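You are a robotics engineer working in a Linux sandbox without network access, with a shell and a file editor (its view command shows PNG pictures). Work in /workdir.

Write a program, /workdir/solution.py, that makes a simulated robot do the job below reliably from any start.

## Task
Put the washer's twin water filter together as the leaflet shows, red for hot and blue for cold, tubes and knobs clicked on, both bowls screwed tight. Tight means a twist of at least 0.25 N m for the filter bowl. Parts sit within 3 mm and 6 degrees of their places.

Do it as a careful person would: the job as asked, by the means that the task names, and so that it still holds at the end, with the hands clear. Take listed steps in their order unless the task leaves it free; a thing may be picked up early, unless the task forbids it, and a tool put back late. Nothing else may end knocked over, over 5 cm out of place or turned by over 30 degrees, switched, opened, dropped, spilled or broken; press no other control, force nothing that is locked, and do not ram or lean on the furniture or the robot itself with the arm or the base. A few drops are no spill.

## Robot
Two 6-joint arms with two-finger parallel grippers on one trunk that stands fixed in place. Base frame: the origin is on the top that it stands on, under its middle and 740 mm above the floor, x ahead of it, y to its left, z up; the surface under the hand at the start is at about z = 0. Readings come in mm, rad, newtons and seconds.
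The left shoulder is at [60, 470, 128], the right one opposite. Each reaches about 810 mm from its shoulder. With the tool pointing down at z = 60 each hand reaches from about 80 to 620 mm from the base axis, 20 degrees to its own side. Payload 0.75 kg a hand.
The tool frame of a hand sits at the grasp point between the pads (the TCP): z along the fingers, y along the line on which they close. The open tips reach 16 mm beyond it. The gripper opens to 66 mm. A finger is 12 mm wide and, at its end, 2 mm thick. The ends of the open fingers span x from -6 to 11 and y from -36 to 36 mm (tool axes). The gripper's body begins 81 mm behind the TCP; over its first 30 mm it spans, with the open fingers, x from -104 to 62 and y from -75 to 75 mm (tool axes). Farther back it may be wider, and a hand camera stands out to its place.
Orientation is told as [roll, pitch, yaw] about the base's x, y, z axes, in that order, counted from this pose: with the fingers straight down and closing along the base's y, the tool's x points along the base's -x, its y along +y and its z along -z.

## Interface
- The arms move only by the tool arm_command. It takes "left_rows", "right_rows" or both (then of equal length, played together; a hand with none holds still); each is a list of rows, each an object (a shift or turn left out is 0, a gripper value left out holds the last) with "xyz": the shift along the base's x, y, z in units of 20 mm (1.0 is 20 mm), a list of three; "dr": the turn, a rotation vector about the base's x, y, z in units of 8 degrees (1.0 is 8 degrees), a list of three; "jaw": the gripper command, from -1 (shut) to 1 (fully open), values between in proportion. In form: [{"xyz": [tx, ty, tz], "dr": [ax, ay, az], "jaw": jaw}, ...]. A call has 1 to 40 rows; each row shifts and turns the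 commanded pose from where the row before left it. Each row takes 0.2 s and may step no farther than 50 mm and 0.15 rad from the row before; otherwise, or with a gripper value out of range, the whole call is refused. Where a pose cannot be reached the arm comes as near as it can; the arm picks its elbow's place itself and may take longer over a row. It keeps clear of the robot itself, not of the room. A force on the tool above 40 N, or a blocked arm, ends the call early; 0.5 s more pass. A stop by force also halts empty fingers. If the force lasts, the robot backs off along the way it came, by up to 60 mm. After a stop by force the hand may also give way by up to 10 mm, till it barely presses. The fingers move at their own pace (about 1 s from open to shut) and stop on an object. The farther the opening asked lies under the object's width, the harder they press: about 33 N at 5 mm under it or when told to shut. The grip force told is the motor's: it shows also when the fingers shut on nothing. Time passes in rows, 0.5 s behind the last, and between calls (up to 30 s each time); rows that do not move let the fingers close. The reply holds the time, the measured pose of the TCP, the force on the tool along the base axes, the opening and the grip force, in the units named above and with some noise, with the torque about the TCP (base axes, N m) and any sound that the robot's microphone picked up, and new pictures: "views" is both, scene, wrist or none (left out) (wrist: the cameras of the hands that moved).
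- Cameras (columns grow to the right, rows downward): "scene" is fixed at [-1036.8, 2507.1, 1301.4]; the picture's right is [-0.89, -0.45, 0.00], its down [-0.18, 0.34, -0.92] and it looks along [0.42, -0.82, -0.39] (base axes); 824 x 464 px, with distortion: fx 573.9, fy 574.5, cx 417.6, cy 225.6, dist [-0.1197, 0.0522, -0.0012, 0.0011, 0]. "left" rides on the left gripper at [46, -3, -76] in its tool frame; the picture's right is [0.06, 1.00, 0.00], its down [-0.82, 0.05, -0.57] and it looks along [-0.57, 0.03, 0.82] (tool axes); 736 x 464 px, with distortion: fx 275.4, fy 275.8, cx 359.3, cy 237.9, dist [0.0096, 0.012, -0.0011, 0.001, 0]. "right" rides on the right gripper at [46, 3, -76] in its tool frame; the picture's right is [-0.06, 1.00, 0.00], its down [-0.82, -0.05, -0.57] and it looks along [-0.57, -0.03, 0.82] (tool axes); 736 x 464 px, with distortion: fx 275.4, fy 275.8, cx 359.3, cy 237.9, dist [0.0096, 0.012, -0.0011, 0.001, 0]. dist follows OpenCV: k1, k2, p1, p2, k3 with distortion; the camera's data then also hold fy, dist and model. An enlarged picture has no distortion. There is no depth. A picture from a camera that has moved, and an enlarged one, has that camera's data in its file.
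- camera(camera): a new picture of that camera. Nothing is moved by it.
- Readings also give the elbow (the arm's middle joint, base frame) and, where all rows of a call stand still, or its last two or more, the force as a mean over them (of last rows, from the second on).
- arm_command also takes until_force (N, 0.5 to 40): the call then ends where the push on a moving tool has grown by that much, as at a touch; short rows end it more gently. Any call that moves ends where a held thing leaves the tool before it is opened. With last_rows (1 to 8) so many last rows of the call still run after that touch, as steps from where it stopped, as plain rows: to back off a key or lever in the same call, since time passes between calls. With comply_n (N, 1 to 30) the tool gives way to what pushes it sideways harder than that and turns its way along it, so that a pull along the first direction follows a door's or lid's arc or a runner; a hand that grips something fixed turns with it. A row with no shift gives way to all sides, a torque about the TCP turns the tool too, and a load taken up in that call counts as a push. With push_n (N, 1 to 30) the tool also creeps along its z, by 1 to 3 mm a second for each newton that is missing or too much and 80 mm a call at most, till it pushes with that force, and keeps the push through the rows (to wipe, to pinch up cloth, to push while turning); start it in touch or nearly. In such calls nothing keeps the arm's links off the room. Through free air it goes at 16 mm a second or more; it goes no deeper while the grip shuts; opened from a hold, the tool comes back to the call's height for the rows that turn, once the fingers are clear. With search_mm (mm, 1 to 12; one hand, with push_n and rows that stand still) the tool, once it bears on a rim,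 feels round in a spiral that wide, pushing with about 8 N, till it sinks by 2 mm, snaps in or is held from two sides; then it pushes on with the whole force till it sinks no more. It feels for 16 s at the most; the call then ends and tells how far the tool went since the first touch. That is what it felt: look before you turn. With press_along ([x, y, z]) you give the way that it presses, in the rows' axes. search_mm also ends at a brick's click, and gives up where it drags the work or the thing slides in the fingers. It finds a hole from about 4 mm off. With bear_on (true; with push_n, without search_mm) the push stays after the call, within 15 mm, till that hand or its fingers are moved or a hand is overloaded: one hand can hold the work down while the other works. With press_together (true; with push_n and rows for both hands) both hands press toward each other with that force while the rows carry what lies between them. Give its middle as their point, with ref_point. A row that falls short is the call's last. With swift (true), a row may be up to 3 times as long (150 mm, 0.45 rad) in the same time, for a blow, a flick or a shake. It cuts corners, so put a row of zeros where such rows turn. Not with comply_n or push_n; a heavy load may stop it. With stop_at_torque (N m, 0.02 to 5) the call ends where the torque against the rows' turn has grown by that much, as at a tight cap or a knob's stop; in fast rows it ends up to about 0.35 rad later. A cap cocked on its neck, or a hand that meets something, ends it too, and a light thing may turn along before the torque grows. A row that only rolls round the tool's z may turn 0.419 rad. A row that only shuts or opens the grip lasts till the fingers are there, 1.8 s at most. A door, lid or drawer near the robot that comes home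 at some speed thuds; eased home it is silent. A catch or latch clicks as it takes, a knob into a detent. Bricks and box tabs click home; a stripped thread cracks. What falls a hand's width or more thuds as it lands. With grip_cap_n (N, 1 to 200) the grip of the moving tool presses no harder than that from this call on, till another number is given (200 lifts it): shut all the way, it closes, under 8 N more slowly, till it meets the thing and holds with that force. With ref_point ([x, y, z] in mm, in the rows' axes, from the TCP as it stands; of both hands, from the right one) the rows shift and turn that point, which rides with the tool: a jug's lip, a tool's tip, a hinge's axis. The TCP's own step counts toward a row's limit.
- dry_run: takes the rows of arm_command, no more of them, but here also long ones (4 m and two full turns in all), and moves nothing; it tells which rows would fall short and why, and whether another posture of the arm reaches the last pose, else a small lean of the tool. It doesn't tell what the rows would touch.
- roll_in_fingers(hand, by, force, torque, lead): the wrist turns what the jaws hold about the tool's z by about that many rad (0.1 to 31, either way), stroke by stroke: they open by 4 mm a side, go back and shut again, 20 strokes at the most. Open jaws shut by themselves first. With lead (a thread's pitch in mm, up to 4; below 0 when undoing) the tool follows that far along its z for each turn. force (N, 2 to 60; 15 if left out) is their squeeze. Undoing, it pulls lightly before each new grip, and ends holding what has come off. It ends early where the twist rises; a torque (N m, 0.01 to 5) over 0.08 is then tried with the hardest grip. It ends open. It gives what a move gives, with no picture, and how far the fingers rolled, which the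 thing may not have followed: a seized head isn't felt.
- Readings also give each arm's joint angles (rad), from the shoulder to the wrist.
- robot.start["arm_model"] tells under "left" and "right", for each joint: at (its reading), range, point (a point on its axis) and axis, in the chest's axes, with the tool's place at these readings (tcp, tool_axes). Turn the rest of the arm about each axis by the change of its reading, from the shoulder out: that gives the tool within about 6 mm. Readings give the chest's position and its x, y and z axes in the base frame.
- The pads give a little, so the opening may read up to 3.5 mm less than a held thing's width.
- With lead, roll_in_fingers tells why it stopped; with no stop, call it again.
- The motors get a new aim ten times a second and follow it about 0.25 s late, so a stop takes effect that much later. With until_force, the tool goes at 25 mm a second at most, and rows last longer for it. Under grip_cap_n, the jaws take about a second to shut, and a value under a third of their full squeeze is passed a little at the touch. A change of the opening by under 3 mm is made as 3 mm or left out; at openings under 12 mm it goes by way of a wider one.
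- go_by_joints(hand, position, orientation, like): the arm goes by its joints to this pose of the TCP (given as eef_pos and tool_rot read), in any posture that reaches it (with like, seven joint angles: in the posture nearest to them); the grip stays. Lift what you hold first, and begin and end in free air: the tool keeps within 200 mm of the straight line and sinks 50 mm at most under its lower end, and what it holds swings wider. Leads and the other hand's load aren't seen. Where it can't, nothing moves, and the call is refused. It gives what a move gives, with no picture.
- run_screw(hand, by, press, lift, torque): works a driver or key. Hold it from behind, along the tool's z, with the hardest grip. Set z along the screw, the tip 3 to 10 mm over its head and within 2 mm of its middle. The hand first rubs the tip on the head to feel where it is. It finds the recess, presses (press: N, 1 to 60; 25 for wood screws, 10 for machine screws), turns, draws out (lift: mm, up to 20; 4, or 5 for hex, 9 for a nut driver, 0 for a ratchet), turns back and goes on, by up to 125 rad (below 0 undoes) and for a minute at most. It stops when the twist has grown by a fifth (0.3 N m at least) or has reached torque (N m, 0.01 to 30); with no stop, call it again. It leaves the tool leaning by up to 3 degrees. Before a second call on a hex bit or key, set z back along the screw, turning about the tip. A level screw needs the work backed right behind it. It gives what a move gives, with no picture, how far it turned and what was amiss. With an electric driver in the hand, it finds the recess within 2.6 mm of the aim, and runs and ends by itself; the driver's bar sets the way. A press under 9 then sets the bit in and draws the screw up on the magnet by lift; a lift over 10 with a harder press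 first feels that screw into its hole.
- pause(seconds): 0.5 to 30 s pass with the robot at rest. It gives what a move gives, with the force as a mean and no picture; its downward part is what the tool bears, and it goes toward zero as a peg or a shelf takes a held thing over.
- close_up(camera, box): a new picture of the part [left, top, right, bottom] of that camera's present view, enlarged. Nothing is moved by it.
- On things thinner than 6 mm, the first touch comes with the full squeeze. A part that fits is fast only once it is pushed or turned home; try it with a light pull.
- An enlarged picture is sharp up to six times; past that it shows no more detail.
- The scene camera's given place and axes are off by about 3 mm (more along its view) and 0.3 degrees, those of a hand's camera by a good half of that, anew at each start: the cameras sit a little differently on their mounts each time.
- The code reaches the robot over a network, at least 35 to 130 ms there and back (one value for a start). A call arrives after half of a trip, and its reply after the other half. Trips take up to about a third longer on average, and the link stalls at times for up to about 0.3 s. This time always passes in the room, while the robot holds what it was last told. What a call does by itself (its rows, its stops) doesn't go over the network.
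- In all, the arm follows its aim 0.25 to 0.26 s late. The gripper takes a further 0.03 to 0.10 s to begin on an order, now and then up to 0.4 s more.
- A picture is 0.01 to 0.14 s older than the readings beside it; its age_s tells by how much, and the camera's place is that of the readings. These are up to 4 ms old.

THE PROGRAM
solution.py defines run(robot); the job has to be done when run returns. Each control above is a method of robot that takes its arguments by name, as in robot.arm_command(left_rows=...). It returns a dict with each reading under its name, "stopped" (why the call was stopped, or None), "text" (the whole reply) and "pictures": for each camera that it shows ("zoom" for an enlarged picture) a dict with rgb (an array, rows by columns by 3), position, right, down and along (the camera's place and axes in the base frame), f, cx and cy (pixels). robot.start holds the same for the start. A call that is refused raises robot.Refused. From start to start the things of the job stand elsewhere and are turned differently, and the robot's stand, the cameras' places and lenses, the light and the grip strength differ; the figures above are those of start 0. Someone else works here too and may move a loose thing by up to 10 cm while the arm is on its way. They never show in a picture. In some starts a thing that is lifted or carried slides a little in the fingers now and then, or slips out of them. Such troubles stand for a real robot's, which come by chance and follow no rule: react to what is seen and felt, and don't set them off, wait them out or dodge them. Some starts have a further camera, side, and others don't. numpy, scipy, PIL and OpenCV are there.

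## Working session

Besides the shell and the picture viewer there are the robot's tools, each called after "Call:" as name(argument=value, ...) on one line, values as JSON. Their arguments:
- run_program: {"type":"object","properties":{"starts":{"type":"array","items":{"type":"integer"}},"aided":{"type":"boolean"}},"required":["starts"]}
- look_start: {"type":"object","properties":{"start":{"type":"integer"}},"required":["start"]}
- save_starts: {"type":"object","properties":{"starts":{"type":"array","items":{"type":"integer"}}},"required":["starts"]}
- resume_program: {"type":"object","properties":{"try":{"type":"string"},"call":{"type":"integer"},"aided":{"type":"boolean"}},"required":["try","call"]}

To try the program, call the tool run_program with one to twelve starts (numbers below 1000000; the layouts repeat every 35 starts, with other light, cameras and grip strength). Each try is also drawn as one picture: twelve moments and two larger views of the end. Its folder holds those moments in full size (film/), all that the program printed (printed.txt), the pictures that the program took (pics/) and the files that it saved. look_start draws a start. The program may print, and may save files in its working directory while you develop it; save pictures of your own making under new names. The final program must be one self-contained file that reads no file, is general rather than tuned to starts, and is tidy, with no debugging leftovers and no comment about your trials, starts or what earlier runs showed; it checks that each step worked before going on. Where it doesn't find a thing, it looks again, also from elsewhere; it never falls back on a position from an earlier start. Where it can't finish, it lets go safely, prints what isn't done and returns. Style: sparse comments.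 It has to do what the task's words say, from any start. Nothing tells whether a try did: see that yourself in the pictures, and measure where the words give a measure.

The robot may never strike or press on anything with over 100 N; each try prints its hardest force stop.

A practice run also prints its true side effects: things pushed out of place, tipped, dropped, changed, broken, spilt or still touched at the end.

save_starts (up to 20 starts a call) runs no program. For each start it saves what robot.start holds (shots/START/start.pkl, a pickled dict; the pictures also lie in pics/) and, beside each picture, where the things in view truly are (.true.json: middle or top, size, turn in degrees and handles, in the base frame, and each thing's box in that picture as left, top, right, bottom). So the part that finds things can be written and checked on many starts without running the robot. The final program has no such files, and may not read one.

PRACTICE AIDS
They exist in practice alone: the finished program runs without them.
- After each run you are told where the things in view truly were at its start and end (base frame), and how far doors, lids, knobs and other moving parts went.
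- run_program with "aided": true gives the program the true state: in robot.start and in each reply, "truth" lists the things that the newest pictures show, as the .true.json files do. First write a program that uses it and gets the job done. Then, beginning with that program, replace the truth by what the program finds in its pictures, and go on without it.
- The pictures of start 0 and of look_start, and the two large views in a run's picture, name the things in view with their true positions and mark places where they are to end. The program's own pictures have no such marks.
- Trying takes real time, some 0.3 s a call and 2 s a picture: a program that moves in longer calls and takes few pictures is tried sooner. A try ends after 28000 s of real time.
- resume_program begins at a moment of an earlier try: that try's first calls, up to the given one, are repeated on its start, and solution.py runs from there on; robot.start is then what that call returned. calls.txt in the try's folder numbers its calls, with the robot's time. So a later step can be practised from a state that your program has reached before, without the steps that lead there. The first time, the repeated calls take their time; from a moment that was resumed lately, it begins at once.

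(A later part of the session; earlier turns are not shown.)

```bash
cd /workdir; cat src/k_job.py
```

```text
class Handling:
    """Taking parts up, carrying them and setting them down."""

    def __init__(self, robot):
        self.bench = Bench(robot)
        self.planner, self.focus = Planner(self.bench), np.zeros(3)

    def open_for(self, hand, thing, grip):
        """Opens the hand fully if there is room for that round a thing, else just enough."""
        for opening, least in ((66, 3), (thing.kind.gape, -1)):
            if self.bench.space(hand, thing, opening).along(approach(thing.pose @ grip), 0.08) > least:
                return abs(hand.opening - opening) < 3 or hand.jaws(opening)
        raise Trouble(f"no room round the {thing}")

    def reach_for(self, hand, thing, grip):
        """Brings the open hand to just short of a thing, measuring it on the way."""
        bench = self.bench
        bench.park(bench.other(hand))
        self.open_for(hand, thing, grip)
        bench.travel(hand, backed(thing.pose @ grip, 75))
        view, _ = bench.look(hand)
        bench.update([view], [])
        if thing not in bench.loose or not bench.sight(view, thing):
            raise Trouble(f"the {thing} is not where it was")
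        self.open_for(hand, thing, grip)
        for _ in range(3):
            hand.slide(backed(thing.pose @ grip, 30), 12)
            if not bench.sight(bench.look(hand)[0], thing):
                raise Trouble(f"the {thing} is not where it was")
            if norm((inv(thing.pose @ grip) @ hand.pose)[:2, 3]) < 3:
                break

    def pick(self, hand, thing, grip):
        self.focus = thing.centre
        self.reach_for(hand, thing, grip)
        if thing.kind is SEAL and hand.opening > 30:
            hand.jaws(26)
        hand.slide(backed(thing.pose @ grip, 10), 10)
        hand.slide(thing.pose @ grip, 5)
        hand.ease(thing.pose @ grip, PINCH, 0.9 if thing.kind is SEAL else 1.8, 4)
        hand.jaws(0, grip_cap_n=thing.kind.squeeze)
        lift = 45 if thing.centre[2] < 60 else thing.kind.entry + 25 - thing.pose[2, 3]
        self.bench.take_away(thing)
        thing.pose, hand.load = inv(grip), thing
        self.check_grip(hand)
        hand.rise(lift)

    def check_grip(self, hand):
        if not hand.holds():
            raise Trouble(f"the {self.let_go(hand, hand.load.kind.gape)} is not in the fingers")

    @staticmethod
    def let_go(hand, opening=None):
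        thing, hand.load = hand.load, None
        thing.pose = hand.pose @ thing.pose
        hand.jaws(opening or (30 if thing.kind is SEAL else 66), grip_cap_n=200)
        return thing

    def set_down(self, hand, place):
        bench, thing = self.bench, hand.load
        self.focus = place[:3, 3]
        bench.travel(hand, shifted(place @ inv(thing.pose), 45 * Z))
        known = hand.sight_load(hand.shoot())
        hand.slide(shifted(place @ inv(thing.pose), (8 if known else 30) * Z), 10)
        hand.press(3, 8 if known else 16)
        bench.loose.append(self.let_go(hand))
        hand.slide(backed(hand.pose, 30), 10)
        hand.jaws(66)
        stands = bench.sight(bench.look(hand)[0], thing)
        hand.slide(backed(hand.pose, 45))
        if not stands:
            raise Trouble(f"the {thing} has not stayed where it was put")

    def over(self, hand, seat, height):
        """The tool's pose that puts the held part's foot at that height over its seat."""
        return self.bench.manifold @ shifted(seat, Z * (height - seat[2, 3])) @ inv(hand.load.pose)

    def foot(self, hand, seat):
        """Looks where the held part's foot is: its shift from the seat's axis and its height."""
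        before = apply(self.bench.manifold, seat[:3, 3])
        view, seen = self.bench.look(hand)
        if not hand.sight_load(view.shot, True):
            raise Trouble(f"the {hand.load} has slipped")
        self.focus = apply(self.bench.manifold, seat[:3, 3])
        if not seen or norm(self.focus - before) > 20:
            raise Trouble("the manifold is not where it was")
        return (hand.pose @ hand.load.pose)[:3, 3] - flat(self.focus)

    def steer(self, hand, seat, height, within, tries=8):
        hand.ease(self.over(hand, seat, height), hand.load.pose[:3, 3], within, tries)

    def line_up(self, hand, seat, height, within):
        for _ in range(4):
            self.steer(hand, seat, height, 0.7 * within)
            if norm((self.foot(hand, seat) - height * Z) * [1, 1, 0.5]) < within:
                break

    def bring(self, hand, seat):
        """Carries the held part to just over its seat, with a look from higher up on the way."""
        entry = hand.load.kind.entry
        home = unit(flat(hand.arm.shoulder - self.over(hand, seat, entry)[:3, 3]))
        for stops in (grid((0, 20, 40), (max(150, entry + 32), entry + 32)), grid((0, 5, 10), [entry + 10])):
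            poses = [shifted(self.over(hand, seat, height), nearer * home) for nearer, height in stops]
            self.bench.travel(hand, next((T for T in poses if hand.arm.solve(T, -0.05) is not None), poses[-1]))
            self.foot(hand, seat)

    def lower(self, hand, seat, below):
        """Lets the held part down till its foot is below that height, feeling round where it catches."""
        for force, options in ((4, {}), (8, {"search_mm": 2.5}), (8, {"search_mm": 4})):
            hand.press(force, 8, **options)
            if (height := self.foot(hand, seat)[2]) < below:
                return height
        raise Trouble(f"the {hand.load} does not go down")


class Placing(Handling):
    """Putting each kind of part on the manifold."""

    def put_seal(self, hand, seat):
        """Hooks the ring's far side over the neck, draws it back against it and lets the near side down."""
        far = unit(flat(seat[:3, 2]))
        for pull in (2, 3.5, 1):
            self.line_up(hand, shifted(seat, 3.5 * far), 70, 1.4)
            self.steer(hand, shifted(seat, 3.5 * far), 62, 1, 5)
            self.bench.look(hand)
            self.steer(hand, shifted(seat, -pull * far), 62, 0.8, 5)
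            self.steer(hand, shifted(seat, -pull * far), 58, 0.8, 2)
            self.steer(hand, shifted(seat, -pull * far), 53.5, 1, 3)
            self.bench.look(hand)
            if (hand.pose @ hand.load.pose)[2, 3] < 55.3:
                return
            hand.rise(18)
        raise Trouble("the seal does not go down")

    def put_clicking(self, hand, seat):
        kind = hand.load.kind
        self.line_up(hand, seat, kind.entry + 2.5, 1.2)
        hand.slide(self.over(hand, seat, kind.entry - 4.5), 2)
        self.lower(hand, seat, kind.seat + 6)
        for force in (15, 24):
            if not hand.clicked:
                hand.press(force, 8)

    def put_cartridge(self, hand, seat):
        """Threads it on the tube and, where it is a tight fit in the neck, twists it down."""
        self.line_up(hand, seat, 128, 1.2)
        hand.slide(self.over(hand, seat, 120), 2)
        if self.lower(hand, seat, 115) > 66:
            hand.slide(self.over(hand, seat, 64), 5)
        hand.press(4, 10)
        for twist in np.copysign(0.6, -hand.q[5]) * np.array([1, -1] * 3):
            down = (hand.pose @ hand.load.pose)[2, 3] < CARTRIDGE.seat + 3
            hand.roll(twist, 0.06, push_n=5)
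            if down:
                break

    def put_bowl(self, hand, seat):
        self.line_up(hand, seat, 113, 2)
        self.line_up(hand, seat, 67, 0.9)
        hand.press(4, 10)
        hand.roll(self.sweep(hand, None)[1] - hand.q[5], 0.25, stop_at_torque=0.25, push_n=3)

    def sweep(self, hand, without):
        """The widest range of the last joint, round its present angle, that the open hand has room for."""
        space, q = self.bench.space(hand, without), hand.q
        ends = []
        for way in (-1, 1):
            end = q[5]
            while way * end < 2.6 and space.gap(np.r_[q[:5], end + way * 0.3], True) > 6:
                end += way * 0.1
            ends.append(end)
        return ends

    def place(self, hand, seat, step):
        """Leaves the held part on its seat. Gives the hand's upright attitude there, in the manifold's frame."""
        kind, hand.clicked = hand.load.kind, False
        self.bring(hand, seat)
        put = {SEAL: self.put_seal, CARTRIDGE: self.put_cartridge, BOWL: self.put_bowl}.get(kind, self.put_clicking)
        try:
            put(hand, seat)
        except Trouble:
            if not (hand.clicked and kind in (TUBE, KNOB)):
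                raise
        upright = turn_onto(self.let_go(hand).axis, Z)
        self.bench.fitted.append(step)
        return self.bench.manifold[:3, :3].T @ upright @ hand.pose[:3, :3]


def ring_rests():
    """How a ring may sit on a neck, from its seat: home, on the rim, or askew with any side down."""
    askew = [frame(rot(Z * a)) @ frame(rot(Y * tilt * DEG), (shift, 0, z)) for a in np.arange(12) * 30 * DEG
             for shift, z, tilt in ((9, 16, 35), (2, 14, 27), (0.5, 13, 20), (0, 11, 12), (0, 7, 12), (2, 17, 9))]
    return [frame(p=z * Z) for z in (0, 0, 0, 4, 8, 12, 16, 20.5)] + askew


class Finish:
    """Checks a part that a hand has left on its seat, and works it home with the empty hand."""

    def __init__(self, job, hand, attitude, step):
        self.job, self.bench, self.hand, self.attitude, self.step = job, job.bench, hand, attitude, step
        self.kind, self.axis = step[0], flat(seat_of(*step)[:3, 3])
        self.top = max(self.kind.seat + self.kind.length, NECK_TOP + 12)

    def tips_at(self, height, aside=(0, 0, 0)):
        """The tool's pose with the fingertips at that height over the seat."""
        tips = TIPS * [self.kind is not BOWL, 1, 1]
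        return self.bench.manifold @ frame(self.attitude, self.axis + aside + height * Z) @ frame(p=-tips)

    def keep_roll(self):
        R = self.hand.pose[:3, :3]
        self.attitude = self.bench.manifold[:3, :3].T @ turn_onto(R[:, 2], -Z) @ R

    def hover(self):
        """Brings the open hand over the part."""
        hand, goal = self.hand, self.tips_at(self.top + 30)
        if norm((goal - hand.pose)[:2, 3]) > 70 or norm(rotvec(goal[:3, :3].T @ hand.pose[:3, :3])) > 0.5:
            self.bench.park(self.bench.other(hand))
            self.bench.travel(hand, goal)
            self.bench.look(hand)
        hand.rise(goal[2, 3] - hand.pose[2, 3])
        hand.jaws(66)
        hand.slide(self.tips_at(self.top + 30), 12)

    def centre(self, height, within, aside=(0, 0, 0)):
        for _ in range(4):
            self.hand.ease(self.tips_at(height, aside), TIPS, 0.7 * within)
            self.bench.look(self.hand)
            if norm((apply(self.tips_at(height, aside), TIPS) - apply(self.hand.pose, TIPS)) * [1, 1, 0.5]) < within:
                break

    def inspect(self):
        """The part as seen on its seat, and how far it stands over its place; None where it is not there."""
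        bench, kind = self.bench, self.kind
        self.hover()
        aslant = [self.tips_at(self.top + 30, far * self.attitude[:, 0]) for far in (50, 35, 20)]
        for T in [self.tips_at(92)] if kind is TUBE else [T for T in aslant if bench.space(self.hand).along([T]) > 8][:1]:
            self.hand.slide(T, 12)
        view, _ = bench.look(self.hand)
        seat = bench.manifold @ seat_of(*self.step)
        thing, tilt = Thing(*part_for(*self.step), seat), 3 if kind is SEAL else 2
        rests = ring_rests() if kind is SEAL else [frame(p=z * Z) for z in ((0,) if kind is TUBE else (0, 5, 10, 15))]
        prior, solids = thing.leeway(thing.centre, 1.5, 1.5, 2, tilt, tilt, 1), bench.hiding(view, self.step)
        fit = view.shot.lock(thing.outline, [inv(view.camera) @ seat @ rest for rest in rests], prior, solids,
                             tries=20000 if kind is SEAL else 6000)
        thing.move(view.camera @ fit.pose)
        bench.fit = fit
        there = fit.support > 0.33 and (kind is not SEAL or rubber_share(view.shot, fit.pose, solids) > 0.4)
        return (thing, thing.centre[2] - kind.seat - kind.length / 2) if there else (None, np.inf)

    def push_home(self, thing, hard):
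        """Pushes on the part's top with the fingertips."""
        hand, top = self.hand, max(thing.pose[2, 3] + self.kind.length, 69)
        self.hover()
        hand.jaws({SEAL: 52, CARTRIDGE: 26}.get(self.kind, 0))
        self.centre(top + 14, 3)
        self.centre(top + 5, 1.1)
        if self.kind is SEAL:
            self.rub_down(22 if hard else 12)
        elif hard:
            with contextlib.suppress(Trouble):
                hand.slide(self.tips_at(top - 30), 2, until_force=38)
        else:
            hand.press(20 if self.kind is CARTRIDGE else 30, 12)

    def rub_down(self, force):
        """Works a ring down its neck. Fingertips that slide round on it free it from the thread."""
        hand = self.hand
        for height in (69, 64, 59):
            hand.ease(self.tips_at(height), TIPS, 0.9, 3)
        hand.press(force, 12)
        for twist in (0.3, -0.6, 0.6, -0.6, 0.3):
            if apply(hand.pose, TIPS)[2] > SEAL.seat + SEAL.length + 2:
                hand.roll(twist, 0.06, push_n=6)
        hand.jaws(66)

    def face(self, ring):
        """Turns the hand so that one finger is over the ring's high side. Gives the foot of the wall there."""
        hand, pose = self.hand, inv(self.bench.manifold) @ ring.pose
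        side = -flat(pose[:3, 2]) if pose[2, 2] < 0.997 else self.attitude[:, 1]
        turn = np.arctan(np.cross(self.attitude[:, 1], side)[2] / (self.attitude[:, 1] @ side + 1e-9))
        turn += np.pi * np.sign(hand.q[5] - turn) * (abs(hand.q[5] - turn) > 2.6)
        hand.roll(-turn, 0.4)
        self.keep_roll()
        return pose[:3, 3] + SEAL_WALL * unit(side - (side @ pose[:3, 2]) * pose[:3, 2]) - self.axis

    def take_up(self, thing):
        """Lifts the part off its seat for a new try."""
        hand, kind = self.hand, self.kind
        self.hover()
        if kind is SEAL:
            tips = self.face(thing) + 5 * Z
            hand.jaws(22)
        else:
            tips = (thing.pose[2, 3] + kind.grip + PINCH[2] - TIPS[2]) * Z
        self.centre(tips[2] + 10, 1.5, flat(tips))
        hand.ease(self.tips_at(tips[2], flat(tips)), TIPS, 0.9, 5)
        hand.jaws(0, grip_cap_n=kind.squeeze)
        thing.pose, hand.load = inv(hand.pose) @ thing.pose, thing
        if kind is SEAL:
            thing.pose = frame(DOWN, TIPS + [0, np.copysign(SEAL_WALL, thing.pose[1, 3]), 5])
        self.job.check_grip(hand)
        self.bench.fitted.remove(self.step)
        hand.rise(kind.entry + 45 - kind.seat)

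    def tighten(self):
        """Turns on in small steps; True once the bowl holds against them."""
        self.hand.jaws(0, grip_cap_n=200)
        for _ in range(12):
            self.hand.roll(0.05, 0.06)
            if self.hand.torque[2] > 0.48:
                return True
        return False

    def grip_bowl(self, angle):
        """Turns the open hand till its last joint is at that angle, and grips the bowl; False if none is there."""
        self.hand.roll(angle - self.hand.q[5], 0.4)
        self.keep_roll()
        self.centre(118, 1.6)
        self.hand.jaws(0, grip_cap_n=22)
        return self.hand.opening > 48

    def screw(self):
        """Turns the bowl stroke by stroke. Gives how far, and whether it came tight."""
        hand, turned, tight = self.hand, 0.0, False
        if norm((self.tips_at(110) - hand.pose)[:3, 3]) > 25:
            self.hover()
            hand.slide(self.tips_at(118), 8)
        low, high = self.job.sweep(hand, self.step)
        while not tight and turned < 45 and self.grip_bowl(low):
            stopped = hand.roll(high - hand.q[5], 0.25, stop_at_torque=0.25)["stopped"]
            turned += max(hand.q[5] - low, 1)
            tight = bool(stopped or hand.torque[2] > 0.25) and self.tighten()
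            hand.jaws(66, grip_cap_n=200)
            self.keep_roll()
        return turned, tight

    def unscrew(self, by):
        hand = self.hand
        hand.slide(self.tips_at(118), 8)
        low, high = self.job.sweep(hand, self.step)
        for _ in range(int(by / max(high - low, 0.5)) + 1):
            self.grip_bowl(high)
            hand.roll(low - hand.q[5], 0.25)
            hand.jaws(66, grip_cap_n=200)
            self.keep_roll()

    def check(self):
        """True once the part is home. One that cannot be brought home is taken up again."""
        kind, hand = self.kind, self.hand
        turned, fast = self.screw() if kind is BOWL else (0, True)
        for tries in range(4):
            thing, high = self.inspect()
            if kind is BOWL:
                home = fast and (high < 3 if thing else turned > 15)
            else:
                home = hand.clicked if kind in (TUBE, KNOB) else high < (1.5 if tries < 2 else 3)
            if home:
                self.hover()
                return True
            if not thing:
                self.bench.fitted.remove(self.step)
                raise Trouble(f"the {kind.name} has left its seat")
            rides = kind is SEAL and self.face(thing)[2] > NECK_TOP + (-1.5 if tries else 1)
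            if rides or kind is BOWL or (tries == 3 and kind is not SEAL):
                break
            self.push_home(thing, tries > 0)
        else:
            return False
        if kind is BOWL:
            self.unscrew(turned + 6 if fast else 0)
        self.take_up(thing)
        return False


class Job(Placing):
    def __init__(self, robot):
        super().__init__(robot)
        self.finish = None

    def prepare(self):
        bench = self.bench
        for hand in bench.hands:
            bench.park(hand)
        for hand in bench.hands:
            for T in bench.lookouts(hand, VIEWS):
                bench.travel(hand, T)
                if hand.measure_mount():
                    break
            bench.park(hand)
        bench.survey(VIEWS)
        if bench.missing([]):
            bench.survey(MORE_VIEWS)

    def find(self, kind, colour):
        """The loose things that could serve for a step, the handiest first."""
        bench = self.bench
        for _ in itertools.chain([None], bench.searches(self.focus)):
            if bench.found_manifold and part_for(kind, colour) not in bench.missing(bench.held):
                break
        things = [thing for thing in bench.loose if (thing.kind, thing.colour) == part_for(kind, colour)]
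        if not things:
            raise Lost(f"no {kind.name} to be found")
        here, there = (apply(bench.manifold, s * SIDES[colour] * HEAD * X) for s in (1, -1))
        return sorted(things, key=lambda thing: norm(thing.centre - here) - norm(thing.centre - there))

    def take_over(self, thing, colour):
        """Leaves a part that is on its seat to the hand that can work on it best."""
        plan = self.planner.ideal(thing, colour)
        if not plan.hand:
            raise Trouble(f"no way to the seat of the {thing}")
        self.finish = Finish(self, plan.hand, turn_onto(plan.place[:3, 2], Z) @ (plan.place @ plan.grip)[:3, :3],
                             (thing.kind, colour))

    def fetch(self, kind, colour):
        """Takes up a part for a step, unless one has fallen onto the seat."""
        bench, things = self.bench, self.find(kind, colour)
        pose = inv(bench.manifold @ seat_of(kind, colour)) @ things[0].pose
        if norm(pose[:2, 3]) < 7 and pose[2, 2] > (0.8 if kind is SEAL else 0.96):
            self.take_over(things[0], colour)
            bench.take_away(things[0])
            bench.fitted.append((kind, colour))
            return
        plan = next(filter(None, (self.planner.fetch(thing, colour) for thing in things)), None)
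        if plan is None:
            raise Trouble(f"no {kind.name} within reach")
        self.pick(plan.hand, plan.thing, plan.grip)

    def attempt(self, kind, colour):
        """Brings a part one move further; True once it is fitted."""
        bench = self.bench
        if (kind, colour) not in bench.fitted and not bench.holder:
            self.fetch(kind, colour)
        if hand := bench.holder:
            plan = self.planner.carry(hand, colour, hand.sight_load(hand.shoot()))
            if not plan.final:
                self.set_down(hand, plan.place)
                return False
            self.finish = Finish(self, hand, self.place(hand, plan.place, (kind, colour)), (kind, colour))
            if self.finish.attitude[2, 2] > -0.85:
                hand.slide(backed(hand.pose, 60), 10)
                self.take_over(plan.thing, colour)
        return self.finish.check()

    def recover(self):
        """Gets the hands clear and looks at the place of the trouble."""
        for hand in self.bench.hands:
            hand.rest()
            if hand.load and not hand.holds():
                self.focus, hand.load = hand.pose[:3, 3], None
            if not hand.load and hand.opening > 33:
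                hand.jaws(66, grip_cap_n=200)
            hand.rise(150 - (hand.pose @ hand.load.pose)[2, 3] if hand.load else min(70, 200 - hand.pose[2, 3]))
            if not hand.load:
                hand.jaws(66, grip_cap_n=200)
        self.bench.look_over(self.focus)

    def persist(self, action, tries):
        """Repeats an action till it gives True. Gives None then, else what stood in the way."""
        trouble = Trouble("it does not get there")
        for _ in range(tries):
            try:
                if action():
                    return None
            except Trouble as error:
                if isinstance(error, Lost) and isinstance(trouble, Lost):
                    break
                trouble = error
                with contextlib.suppress(Trouble):
                    self.recover()
        return trouble

    def withdraw(self):
        if hand := self.bench.holder:
            self.set_down(hand, self.planner.carry(hand, "red", False).place)
        for hand in self.bench.hands:
            self.bench.park(hand)
        return True

    def work(self):
        with contextlib.suppress(Trouble):
            self.prepare()
        for k, step in enumerate(STEPS):
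            if trouble := self.persist(functools.partial(self.attempt, *step), 10):
                print(f"Stopped: {trouble}. Not done:", ", ".join(f"{kind.name} ({side})" for kind, side in STEPS[k:]))
                break
        self.persist(self.withdraw, 3)


def run(robot):
    Job(robot).work()
```

```bash
cd /workdir/dev; cat ed.py; echo ------; cat e18.py; echo ------; cat drops2.py; echo -----; cat drops.py; echo -----; cat fake.py; echo ----; cat t29.py
```

```text
def sub(p,*pairs):
    p='/workdir/'+p; s=open(p).read()
    for a,b in pairs:
        assert a in s,(p,a)
        s=s.replace(a,b)
    open(p,'w').write(s)
------
def go(job):
    rng=np.random.default_rng(int(__import__('os').getcwd().split('start')[-1])+7)
    CH={SEAL:.15,TUBE:.7,CARTRIDGE:.6,BOWL:.2,KNOB:.7}
    left={k:sum(rng.random(2)<p) for k,p in CH.items()}
    follow=Hand.follow; travel=Bench.travel; mode=[0]
    def tr(b,h,goal):
        mode[0]=bool(h.load and left[h.load.kind]>0 and rng.random()<.6 and norm(goal[:3,3]-h.pose[:3,3])>60)
        try: return travel(b,h,goal)
        finally: mode[0]=0
    def fo(h,path,**o):
        if not mode[0]: return follow(h,path,**o)
        left[h.load.kind]-=1; follow(h,path[:1+int(rng.random()*len(path))])
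        c=apply(h.pose,h.load.centre); h.jaws(66,grip_cap_n=200); h.rest(); t=truth_of(h.load.kind.name,c)
        P('DROP',no(),h.load,c.round()); STAT.append('DROP')
        raise Trouble('drop')
    Hand.follow=fo; Bench.travel=tr
    job.work()
------
from drops import *
import re,fake
_B=fake.bench(1)
def cases2(pats=('039*','04*'),every=False):
    """hunts of real jobs, rebuilt from their traces"""
    out=[]
    for d in sorted(sum((glob.glob('/workdir/runs/'+p) for p in pats),[])):
        T=open(d+'/trace.txt').read().split('\n'); R=None; seen=[]
        cks=sorted(int(f.split('ck')[-1][:-4]) for f in glob.glob(d+'/ck*.pkl'))
        for i,l in enumerate(T):
            m=re.match(r' update #(\d+) ([345]) ',l)
            if not m: continue
            j=max(k for k in range(i) if T[k].startswith(('==','!!','RECOVER',' update')))
            if not every and not T[j].startswith('RECOVER'): continue
            why=[x for x in T[:i] if x.startswith('!!')][-1]
            if not('drop' in why or 'left the tool' in why or 'not in the f' in why): continue
            _,kind,col=[x for x in T[:i] if x.startswith('==')][-1].split()[:3]; call=int(m[1]); R=R or recs(d)
            rs=[r for r in R if r['call']<=call][-int(m[2]):]; st=pickle.load(open(d+'/ck%d.pkl'%min(c for c in cks if c>=call),'rb'))
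            st0=pickle.load(open(d+'/ck%d.pkl'%max(c for c in cks if c<call),'rb')); col=col if kind in('cartridge','knob') else None
            pk=[x for x in T[:i] if x.startswith('PICK')][-1]; p=np.array(re.search(r'\[([^\]]*)\]',pk)[1].split(),float)
            loose=[t for t in st0['loose']]; mine=[k for k,t in enumerate(loose) if t[0]==kind and t[1]==col and norm(t[2][:2,3]-p[:2])<60]
            st0['loose']=[(t[0],t[1],t[2],None if t[3] is None else t[3]-sum(k<t[3] for k in mine[:1])) for k,t in enumerate(loose) if k not in mine[:1]]
            M=rs[-1]['manifold']; others=[apply(t[2],Z*KINDS[kind].length/2) for t in st0['loose'] if t[0]==kind and t[1]==col]+[apply(M@seat_of(KINDS[k],c),Z*KINDS[k].length/2) for k,c in st0['fitted'] if k==kind]
            ts=[t for r in [r for r in R if r['call']>=rs[0]['call']][:12] for t in r['truth'] or [] if t['name'].endswith(kind) and (col or '') in t['name'] and all(norm(o-t['centre'])>20 for o in others)]
            if not ts or ts[0]['centre'][2]<0 or any(norm(np.subtract(ts[0]['centre'],s))<5 for s in seen): continue
            seen.append(ts[0]['centre']); h=_B.hands[rs[0]['hand']=='left']; q=h.arm.solve(frame(DOWN,h.arm.shoulder+[240,0,170]))
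            rob=[(type(x).__name__,tuple(x)) for x in _B.stand+arm_links(h.arm,q)]
            focus=np.mean([flat(apply(r['tool'],[-30,0,230])) for r in rs],0)
            out.append(dict(kind=kind,colour=col,focus=focus,state=st0,calls=[r['call'] for r in rs],recs=rs,robot=[rob]*len(rs),cameras=[r['camera'] for r in rs],M=M,true=ts[0],name=d.split('start')[-1]+':%d'%rs[0]['call']))
    return out
def allcases():
    f='/tmp/cases_%d.pkl'%len(glob.glob('/workdir/runs/*'))
    if not os.path.exists(f): pickle.dump(cases('038*')+cases2(),open(f,'wb'))
    return pickle.load(open(f,'rb'))
if __name__=='__main__':
    for c in allcases(): print(c['name'],c['kind'][:4],len(c['recs']),np.array(c['true']['centre'],int),int(c['true']['tilt']),'d%d'%norm(flat(c['true']['centre']-c['focus'])),end=' | ')
-----
from vis import *
def cases(pat='038*'):
    out=[]
    for d in sorted(glob.glob('/workdir/runs/'+pat)):
        if not os.path.exists(d+'/cases.pkl'): continue
        R={r['call']:r for r in recs(d)}
        for c in pickle.load(open(d+'/cases.pkl','rb')):
            c['recs']=[R[k] for k in c['calls']]; c['name']=d.split('start')[-1]+':%d'%c['calls'][0] if c['calls'] else '?'
            if c.get('true') and c['true']['centre'][2]>0 and c['calls']: out.append(c)
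    return out
def views_of(c):
    return [View(reshot(r),cam,[(Solid if n=='Solid' else Box)(*x) for n,x in rob]) for r,cam,rob in zip(c['recs'],c['cameras'],c['robot'])]
def world_of(c):
    w=World(); d=c['state']; w.calibration.place_manifold(c['M']); w.found_manifold=True
    w.loose=[Thing(KINDS[t[0]],t[1],t[2]) for t in d['loose']]; w.fitted=[(KINDS[k],x) for k,x in d['fitted']]; w.leaflet=[Box(*x) for x in d['leaflet']]
    for t,x in zip(w.loose,d['loose']):
        if x[3] is not None: t.block=w.loose[x[3]]
    w.emptied=[t for t in w.loose if t.kind is BLOCK and not any(o.block is t for o in w.loose)]
    return w
def cropat(v,p,half=55,sc=2,items=()):
    u=v.shot.project(apply(inv(v.camera),p))[0]; u=np.clip(u,half,np.array([736,464])-half).astype(int)
    im=overlay(v.shot,items,sc,False,150); return im[(u[1]-half)*sc:(u[1]+half)*sc,(u[0]-half)*sc:(u[0]+half)*sc]
if __name__=='__main__':
    ims=[];ls=[]
    for c in cases():
        t=c['true']
        if c['kind'] in sys.argv[1:] and not (c['kind']=='seal' and t['centre'][2]<6):
            V=views_of(c)
            for v in (V*3)[:3]: ims.append(cropat(v,np.array(t['centre'],float),50)); ls.append('%s z%d/%d'%(c['name'],t['centre'][2],t['tilt']))
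    mont(ims,'/tmp/m.png',9,labels=ls); print(len(ims)//3)
-----
from vis import *
import vis,time
class R0:
    def __init__(s,n): s.start=pickle.load(open(f'/workdir/shots/{n}/start.pkl','rb'))
def bench(n):
    b=Bench(R0(n)); tr=truths([],n); t=[t for t in tr if 'manifold' in t['name']][0]
    b.loose=[x for x in map(true_thing,tr) if x]; b.calibration.place_manifold(frame(rot(Z*t['yaw']*DEG),flat(t['centre']))); b.found_manifold=True
    for t in tr:
        if t['name']=='leaflet': b.leaflet=[Box(frame(rot(Z*t['yaw']*DEG),flat(t['centre']))@frame(p=(0,-96.5,0))@LEAFLET_FACE@frame(p=(0,145,153)),np.array([216,150,158]))]
    return b
if __name__=='__main__':
  for n in map(int,sys.argv[1:]):
    b=bench(n); P=Planner(b); t0=time.time(); o=[]
    for k,c in STEPS:
            s=k.name[0]+':'
            for it in range(4):
                ts=[t for t in b.loose if t.kind is k and t.colour in(None,c)]
                if not ts: s+='?'; break
                seat=(b.manifold@seat_of(k,c))[:3,3]; oth=(b.manifold@seat_of(k,'blue'))[:3,3]
                th=min(ts,key=lambda t:norm(t.centre-seat)-norm(t.centre-oth)); p=P.fetch(th,c)
                if p is None: s+='NONE'; break
                q=p.final and p.hand.arm.solve(shifted(b.manifold,Z*(k.entry+10-k.seat))@p.place@p.grip); s+='' if q is False or q[2]>.9 else '[%.2f]'%q[2]; s+='%s%d%s(%d)'%(p.hand.name[0].upper(),round(angle(p.grip[:3,2],-Z)/DEG),'' if p.final else '>' if p.place[2,2]>.9 else '_',p.cost)
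                if p.final: b.loose.remove(th); break
                th.pose=p.place
            b.fitted.append((k,c)); o.append(s)
    print(n,' '.join(o),'%.0fs'%(time.time()-t0),flush=True)
----
from vis import *
import fake
b=fake.bench(1); rows=[]
def parts(h,q,op):
    e,w,T=h.arm.links(q); C=gripper_cloud(op); P=apply(T,C[:,:3])
    obs=arm_base(h.arm)+[rod(h.arm.shoulder,e,30)]+TRUNK
    return np.array([(distances(P,o)-C[:,3]).min() for o in obs])
for d in sorted(glob.glob('/workdir/runs/0[234]*')):
    if not os.path.exists(d+'/log.pkl'): continue
    L=pickle.load(open(d+'/log.pkl','rb'))
    for i,(n,a,r) in enumerate(L):
        for h in b.hands:
            if h.name+'_rows' not in a or not a[h.name+'_rows'] or 'xyz' not in a[h.name+'_rows'][0] or 'views' in a: continue
            if norm(np.subtract(r[h.name+'_eef_pos'],h.arm.shoulder)[:2])>260 and norm(r[h.name+'_eef_pos'][:2])>200: continue
            q=np.array(r[h.name+'_joint angles'])[[0,1,3,4,5,6]]*h.arm.signs; g=parts(h,q,r[h.name+'_grip_width']); bad="robot's body" in r['text']
            if bad or g[1:].min()<22: rows.append((os.path.basename(d),i,bad,g.round().astype(int),q))
last=None
for x in rows:
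    if last is None or x[0]!=last[0] or x[1]-last[1]>8 or x[2]!=last[2]: print(*x); last=x
for h in b.hands:
    for T in b.lookouts(h,VIEWS+MORE_VIEWS):
        q=h.arm.solve(T,.05); C=gripper_cloud(66); print('%d'%((abs(apply(T,C[:,:3])[:,1])+C[:,3]).max()),end=' ')
    print()
```

```bash
cd /workdir/dev; cat x_head.py; echo ------; cat x_aid.py; echo -----; cat all.py
```

```text
import pickle,sys
np.set_printoptions(precision=2,suppress=True,linewidth=220)
class Log:
    def __init__(s,robot):
        s.r=robot; s.log=[]; s.start=robot.start; s.Refused=robot.Refused; s.truth={}; s.add('start',{},robot.start); s.last=robot.start
    def add(s,n,a,r):
        d={k:v for k,v in r.items() if k!='pictures'}
        d['pictures']={c:{k:v for k,v in p.items() if k!='rgb'} for c,p in r.get('pictures',{}).items()}
        s.log.append((n,a,d))
    def save(s): pickle.dump(s.log,open('log.pkl','wb'))
    def __getattr__(s,n):
        def f(**a):
            r=getattr(s.r,n)(**a); s.add(n,a,r)
            if 'left_eef_pos' in r: s.last=r
            return r
        return f
def upright(p,yaw=0,pitch=0): return frame(rot(Z*yaw*DEG)@rot(Y*pitch*DEG)@DOWN,p)
------
KINDS={'seal':SEAL,'tube':TUBE,'cartridge':CARTRIDGE,'bowl':BOWL,'knob':KNOB,'block':BLOCK}
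def true_thing(t):
    k=KINDS.get(t['name'].split()[-1]); c=t['name'].split()[0]
    if k is None: return None
    R=rot(Z*t['yaw']*DEG)@rot(X*t['tilt']*DEG)
    return Thing(k,c if c in PAINTS else None,frame(R,np.array(t['centre'])-R[:,2]*k.length/2-Z*(.5 if k in(SEAL,KNOB) else 0)))
def all_truth(start):
    T={}
    for f in sorted(__import__('glob').glob(f'/workdir/shots/{start%35}/pics/*.true.json')):
        for t in __import__('json').load(open(f))['things']: T[t['name'],tuple(t['centre'])]=t
    return list(T.values())
def aided_setup(b): pass
import builtins
TR=None
def P(*a):
    if TR: builtins.print(*a,file=TR,flush=True)
def no(h=None): return '#%d'%(len(RB.log)-1)
def extra(r): return [l for l in r['text'].split('\n') if l and not l.startswith(('left','right','chest','clock','truth','stops so'))]
def say(h,tag,r=None):
    r=r or RB.last; n=h.name
    P(tag,no(),'t%.0f'%r['clock'],'F',r[n+'_force'],'Tz',r[n+'_wrist_torque'][2],'w',r[n+'_grip_width'],r[n+'_grasp_force'],extra(r) or '')
def truth_of(name,near):
    ts=[t for t in RB.last.get('truth') or [] if t['name'].endswith(name)]
    return min(ts,key=lambda t:norm(np.array(t['centre'])-near)) if ts else None
def tru(name,near):
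    t=truth_of(name,near); return '' if t is None else 'T%s/%d'%(np.array(t['centre'],int),t['tilt'])
def rel(name,near):
    """true centre relative to the true manifold"""
    t=truth_of(name,near); m=truth_of('manifold',near)
    if t is None or m is None: return ''
    return 'R%s/%d'%(apply(inv(frame(rot(Z*m['yaw']*DEG),flat(m['centre']))),t['centre']).round(1),t['tilt'])
def trace(cls,name,after=None,before=None):
    f=getattr(cls,name); static=isinstance(cls.__dict__.get(name),staticmethod)
    def g(s,*a,**k):
        if before: before(s,*a)
        try: r=f(*a,**k) if static else f(s,*a,**k)
        except Trouble as e:
            if not getattr(e,'told',0): e.told=1; P('!!',name,no(),e); STAT.append('!'+str(e)[:70]+no())
            raise
        if after: after(s,r,*a)
        return r
    setattr(cls,name,g)
STAT=[]; LASTLOOK=['']
def _insp(s,r):
    if r[1]>3: STAT.append('high%.0f'%min(r[1],99))
    k,c=s.step; near=apply(s.bench.manifold,seat_of(k,c)[:3,3]+Z*k.length/2); x=rel(k.name,near)
    P(' inspect',no(),k.name,'%.2f/%d'%(s.bench.fit.support,s.bench.fit.seen),'high %.1f'%r[1],x)
def _mark(t): return lambda s,*a:(P(' '+t,no()),STAT.append('+'+t))
def _hunt(w,r,views,kind,*a): P(' hunt',no(),kind.name,len(views),[('%.2f'%s,t.centre.round(),int(angle(t.axis,Z)/DEG),tru(kind.name,t.centre)) for s,t in r])
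def _upd(w,r,views,held,*a):
    P(' update',no(),len(views),' '.join('%s%s:%.2f'%(l[0][0],l[2][:2],l[4]) for l in LOG if l[0] in('confirm','intube','extra') and l[4]==l[4]),'missing',[k.name for k,c in w.missing(held)]); LOG.clear()
def _roll(h,r,by,*a):
    if by>0: P('  roll',no(),'%.2f q6 %.2f Tz %.2f F'%(by,h.q[5],h.torque[2]),h.force,'z %.1f'%h.pose[2,3],(r['stopped'] or '')[:40],[l for l in extra(r) if 'heard' in l] or '')
def _take(h,r,*a):
    if 'heard' in r['text']: P('  SOUND',no(),[l for l in extra(r) if 'heard' in l])
def install_traces():
    trace(Bench,'sight',lambda b,r,v,th:th in b.loose and P(' sight',no(),th,'%.2f/%d'%(b.fit.support,b.fit.seen),th.centre,tru(th.kind.name,th.centre)))
    trace(Hand,'sight_load',lambda h,r,shot,*a:None if a else P(' load',no(),'%.2f/%d'%(h.lfit.support,h.lfit.seen),h.load.centre,h.load.axis,'w',h.opening))
    trace(Handling,'foot',lambda s,r,h,seat:P('  foot',no(),r,'l %.2f m %.2f/%d chi %.0f'%(h.lfit.support,s.bench.mfit.support,s.bench.mfit.seen,h.calibration.chi),apply(inv(s.bench.manifold)@h.pose,h.load.centre).round(1),rel(h.load.kind.name,apply(h.pose,h.load.centre))))
    trace(Hand,'press',lambda h,r,*a:(say(h,'  press %s z%.1f'%(a[0],h.pose[2,3]),r),a[0]==8 and STAT.append('+search')))
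    trace(Hand,'roll',_roll); trace(Hand,'take',_take); trace(Hand,'follow'); trace(Hand,'line'); trace(Bench,'travel')
    trace(World,'update',_upd); trace(World,'hunt',_hunt); trace(Finish,'inspect',_insp); trace(Finish,'check')
    for n in('take_up','push_home','unscrew'): trace(Finish,n,before=_mark(n))
    trace(Handling,'steer',lambda s,r,h,seat,*a:h.load.kind is SEAL and P('  steer',no(),a[0],((h.pose@h.load.pose)[:3,3]-flat(apply(s.bench.manifold,seat[:3,3]))).round(1),'F',h.force))
    trace(Job,'take_over',before=_mark('take_over')); trace(Job,'fetch'); trace(Handling,'let_go',lambda s,r,h,*a:r.kind is SEAL and (P('  letgo',no(),LASTLOOK[0]),s.bench.look(h),P('  after',LASTLOOK[0])))
    trace(Bench,'look',lambda b,r,h:LASTLOOK.__setitem__(0,rel('seal',h.pose[:3,3])))
    trace(Handling,'lower'); trace(Planner,'carry'); trace(Hand,'command')
    trace(Handling,'pick',before=lambda s,h,th,g:P('PICK',no(),th,h.name,th.centre.round(),'tilt %.0f'%(angle(th.axis,Z)/DEG),'grip %.0f'%(angle(g[:3,2],-Z)/DEG)))
    trace(Handling,'set_down',before=lambda s,h,p:P('SET',no(),p[:3,3].round(),'%.1f'%p[2,2]))
    trace(Job,'attempt',before=lambda s,k,c:(P('==',k.name,c,no(),'t%.0f'%RB.last['clock']),checkpoint(s.bench),STAT.append(k.name[0])))
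    trace(Job,'recover',before=lambda s:P('RECOVER',no()))
RESUME=None
def run(robot):
    global RB,TR
    rb=RB=Log(robot); TR=open('trace.txt','w'); install_traces()
    if RESUME:
        s0=pickle.load(open('/workdir/shots/1/start.pkl','rb')); rb.start=dict(robot.start); rb.start['pictures']=s0['pictures']
        L=pickle.load(open(RESUME.rsplit('/',1)[0]+'/log.pkl','rb'))[0][2]; rb.start.setdefault('arm_model',L['arm_model']); rb.start['chest position']=L['chest position']
    job=Job(rb); b=job.bench
    if RESUME: restore(b,RESUME)
    try: go(job)
    except Trouble as e: print('TROUBLE',e)
    except Exception: P(__import__('traceback').format_exc()); print(__import__('traceback').format_exc()[-400:])
    finally:
        checkpoint(b); rb.save(); pickle.dump(REC,open('rec.pkl','wb')); print('fitted',len(b.fitted),'%dMB'%(__import__('resource').getrusage(0).ru_maxrss/1e3),' '.join(STAT))

REC=[]
def _wrap_shots():
    os_=Hand.shoot
    def shoot(h):
        s=os_(h); L=RB.log; s.rec=dict(hand=h.name,call=len(L)-1,k=sum(h.name in r['pictures'] for _,_,r in L[bool(RESUME):])-1,args=(h.tone*h.gain,h.mount,h.opening),angles=h.angles,camera=h.camera,tool=h.pose,manifold=h.calibration.manifold(),truth=RB.last.get('truth'),fits=[],load=None if h.load is None else (h.load.kind.name,h.load.colour,h.load.pose)); REC.append(s.rec); return s
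    Hand.shoot=shoot
    for name in('lock','align'):
        def mk(f,name=name):
            def g(s,outline_of,pose,prior,*a,**k):
                top=not getattr(s,'busy',0); s.busy=1
                r=f(s,outline_of,pose,prior,*a,**k)
                if top:
                    s.busy=0; th=getattr(outline_of,'__self__',None)
                    if hasattr(s,'rec'): s.rec['fits'].append(dict(how=name,what=(th.kind.name,th.colour) if isinstance(th,Thing) else outline_of.__name__,start=pose[0] if name=='lock' else pose,prior=prior,pose=r.pose,support=r.support,seen=r.seen,solids=[tuple(x) for x in (a[0] if name=='lock' and a else a[1] if len(a)>1 else ())]))
                return r
            return g
        setattr(Shot,name,mk(getattr(Shot,name)))
if '__file__' in globals() and __file__.endswith('solution.py'): _wrap_shots()

def checkpoint(b): open('ck%d.pkl'%(len(RB.log)-1),'wb').write(pickle.dumps(_plain(b)))
def _plain(b):
    th=lambda t:None if t is None else (t.kind.name,t.colour,t.pose,b.loose.index(t.block) if t.block else None)
    return dict(state=b.calibration.state,cover=b.calibration.cover,loose=[th(t) for t in b.loose],fitted=[(k.name,c) for k,c in b.fitted],leaflet=[tuple(x) for x in b.leaflet],
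      hands=[dict(tone=h.tone,way=h.way,lead=h.lead,mount=h.mount,load=th(h.load)) for h in b.hands])
def restore(b,f):
    d=pickle.load(open(f,'rb')); th=lambda t:None if t is None else Thing(KINDS[t[0]],t[1],t[2])
    b.calibration.state,b.calibration.cover=d['state'],d['cover']; b.loose=[th(t) for t in d['loose']]; b.fitted=[(KINDS[k],c) for k,c in d['fitted']]; b.leaflet=[Box(*x) for x in d['leaflet']]; b.found_manifold=True
    for t,x in zip(b.loose,d['loose']):
        if x[3] is not None: t.block=b.loose[x[3]]
    for h,x in zip(b.hands,d['hands']): h.tone,h.way,h.lead,h.mount,h.load=x['tone'],x['way'],x['lead'],x['mount'],th(x['load'])
-----
def go(job): job.work()
```

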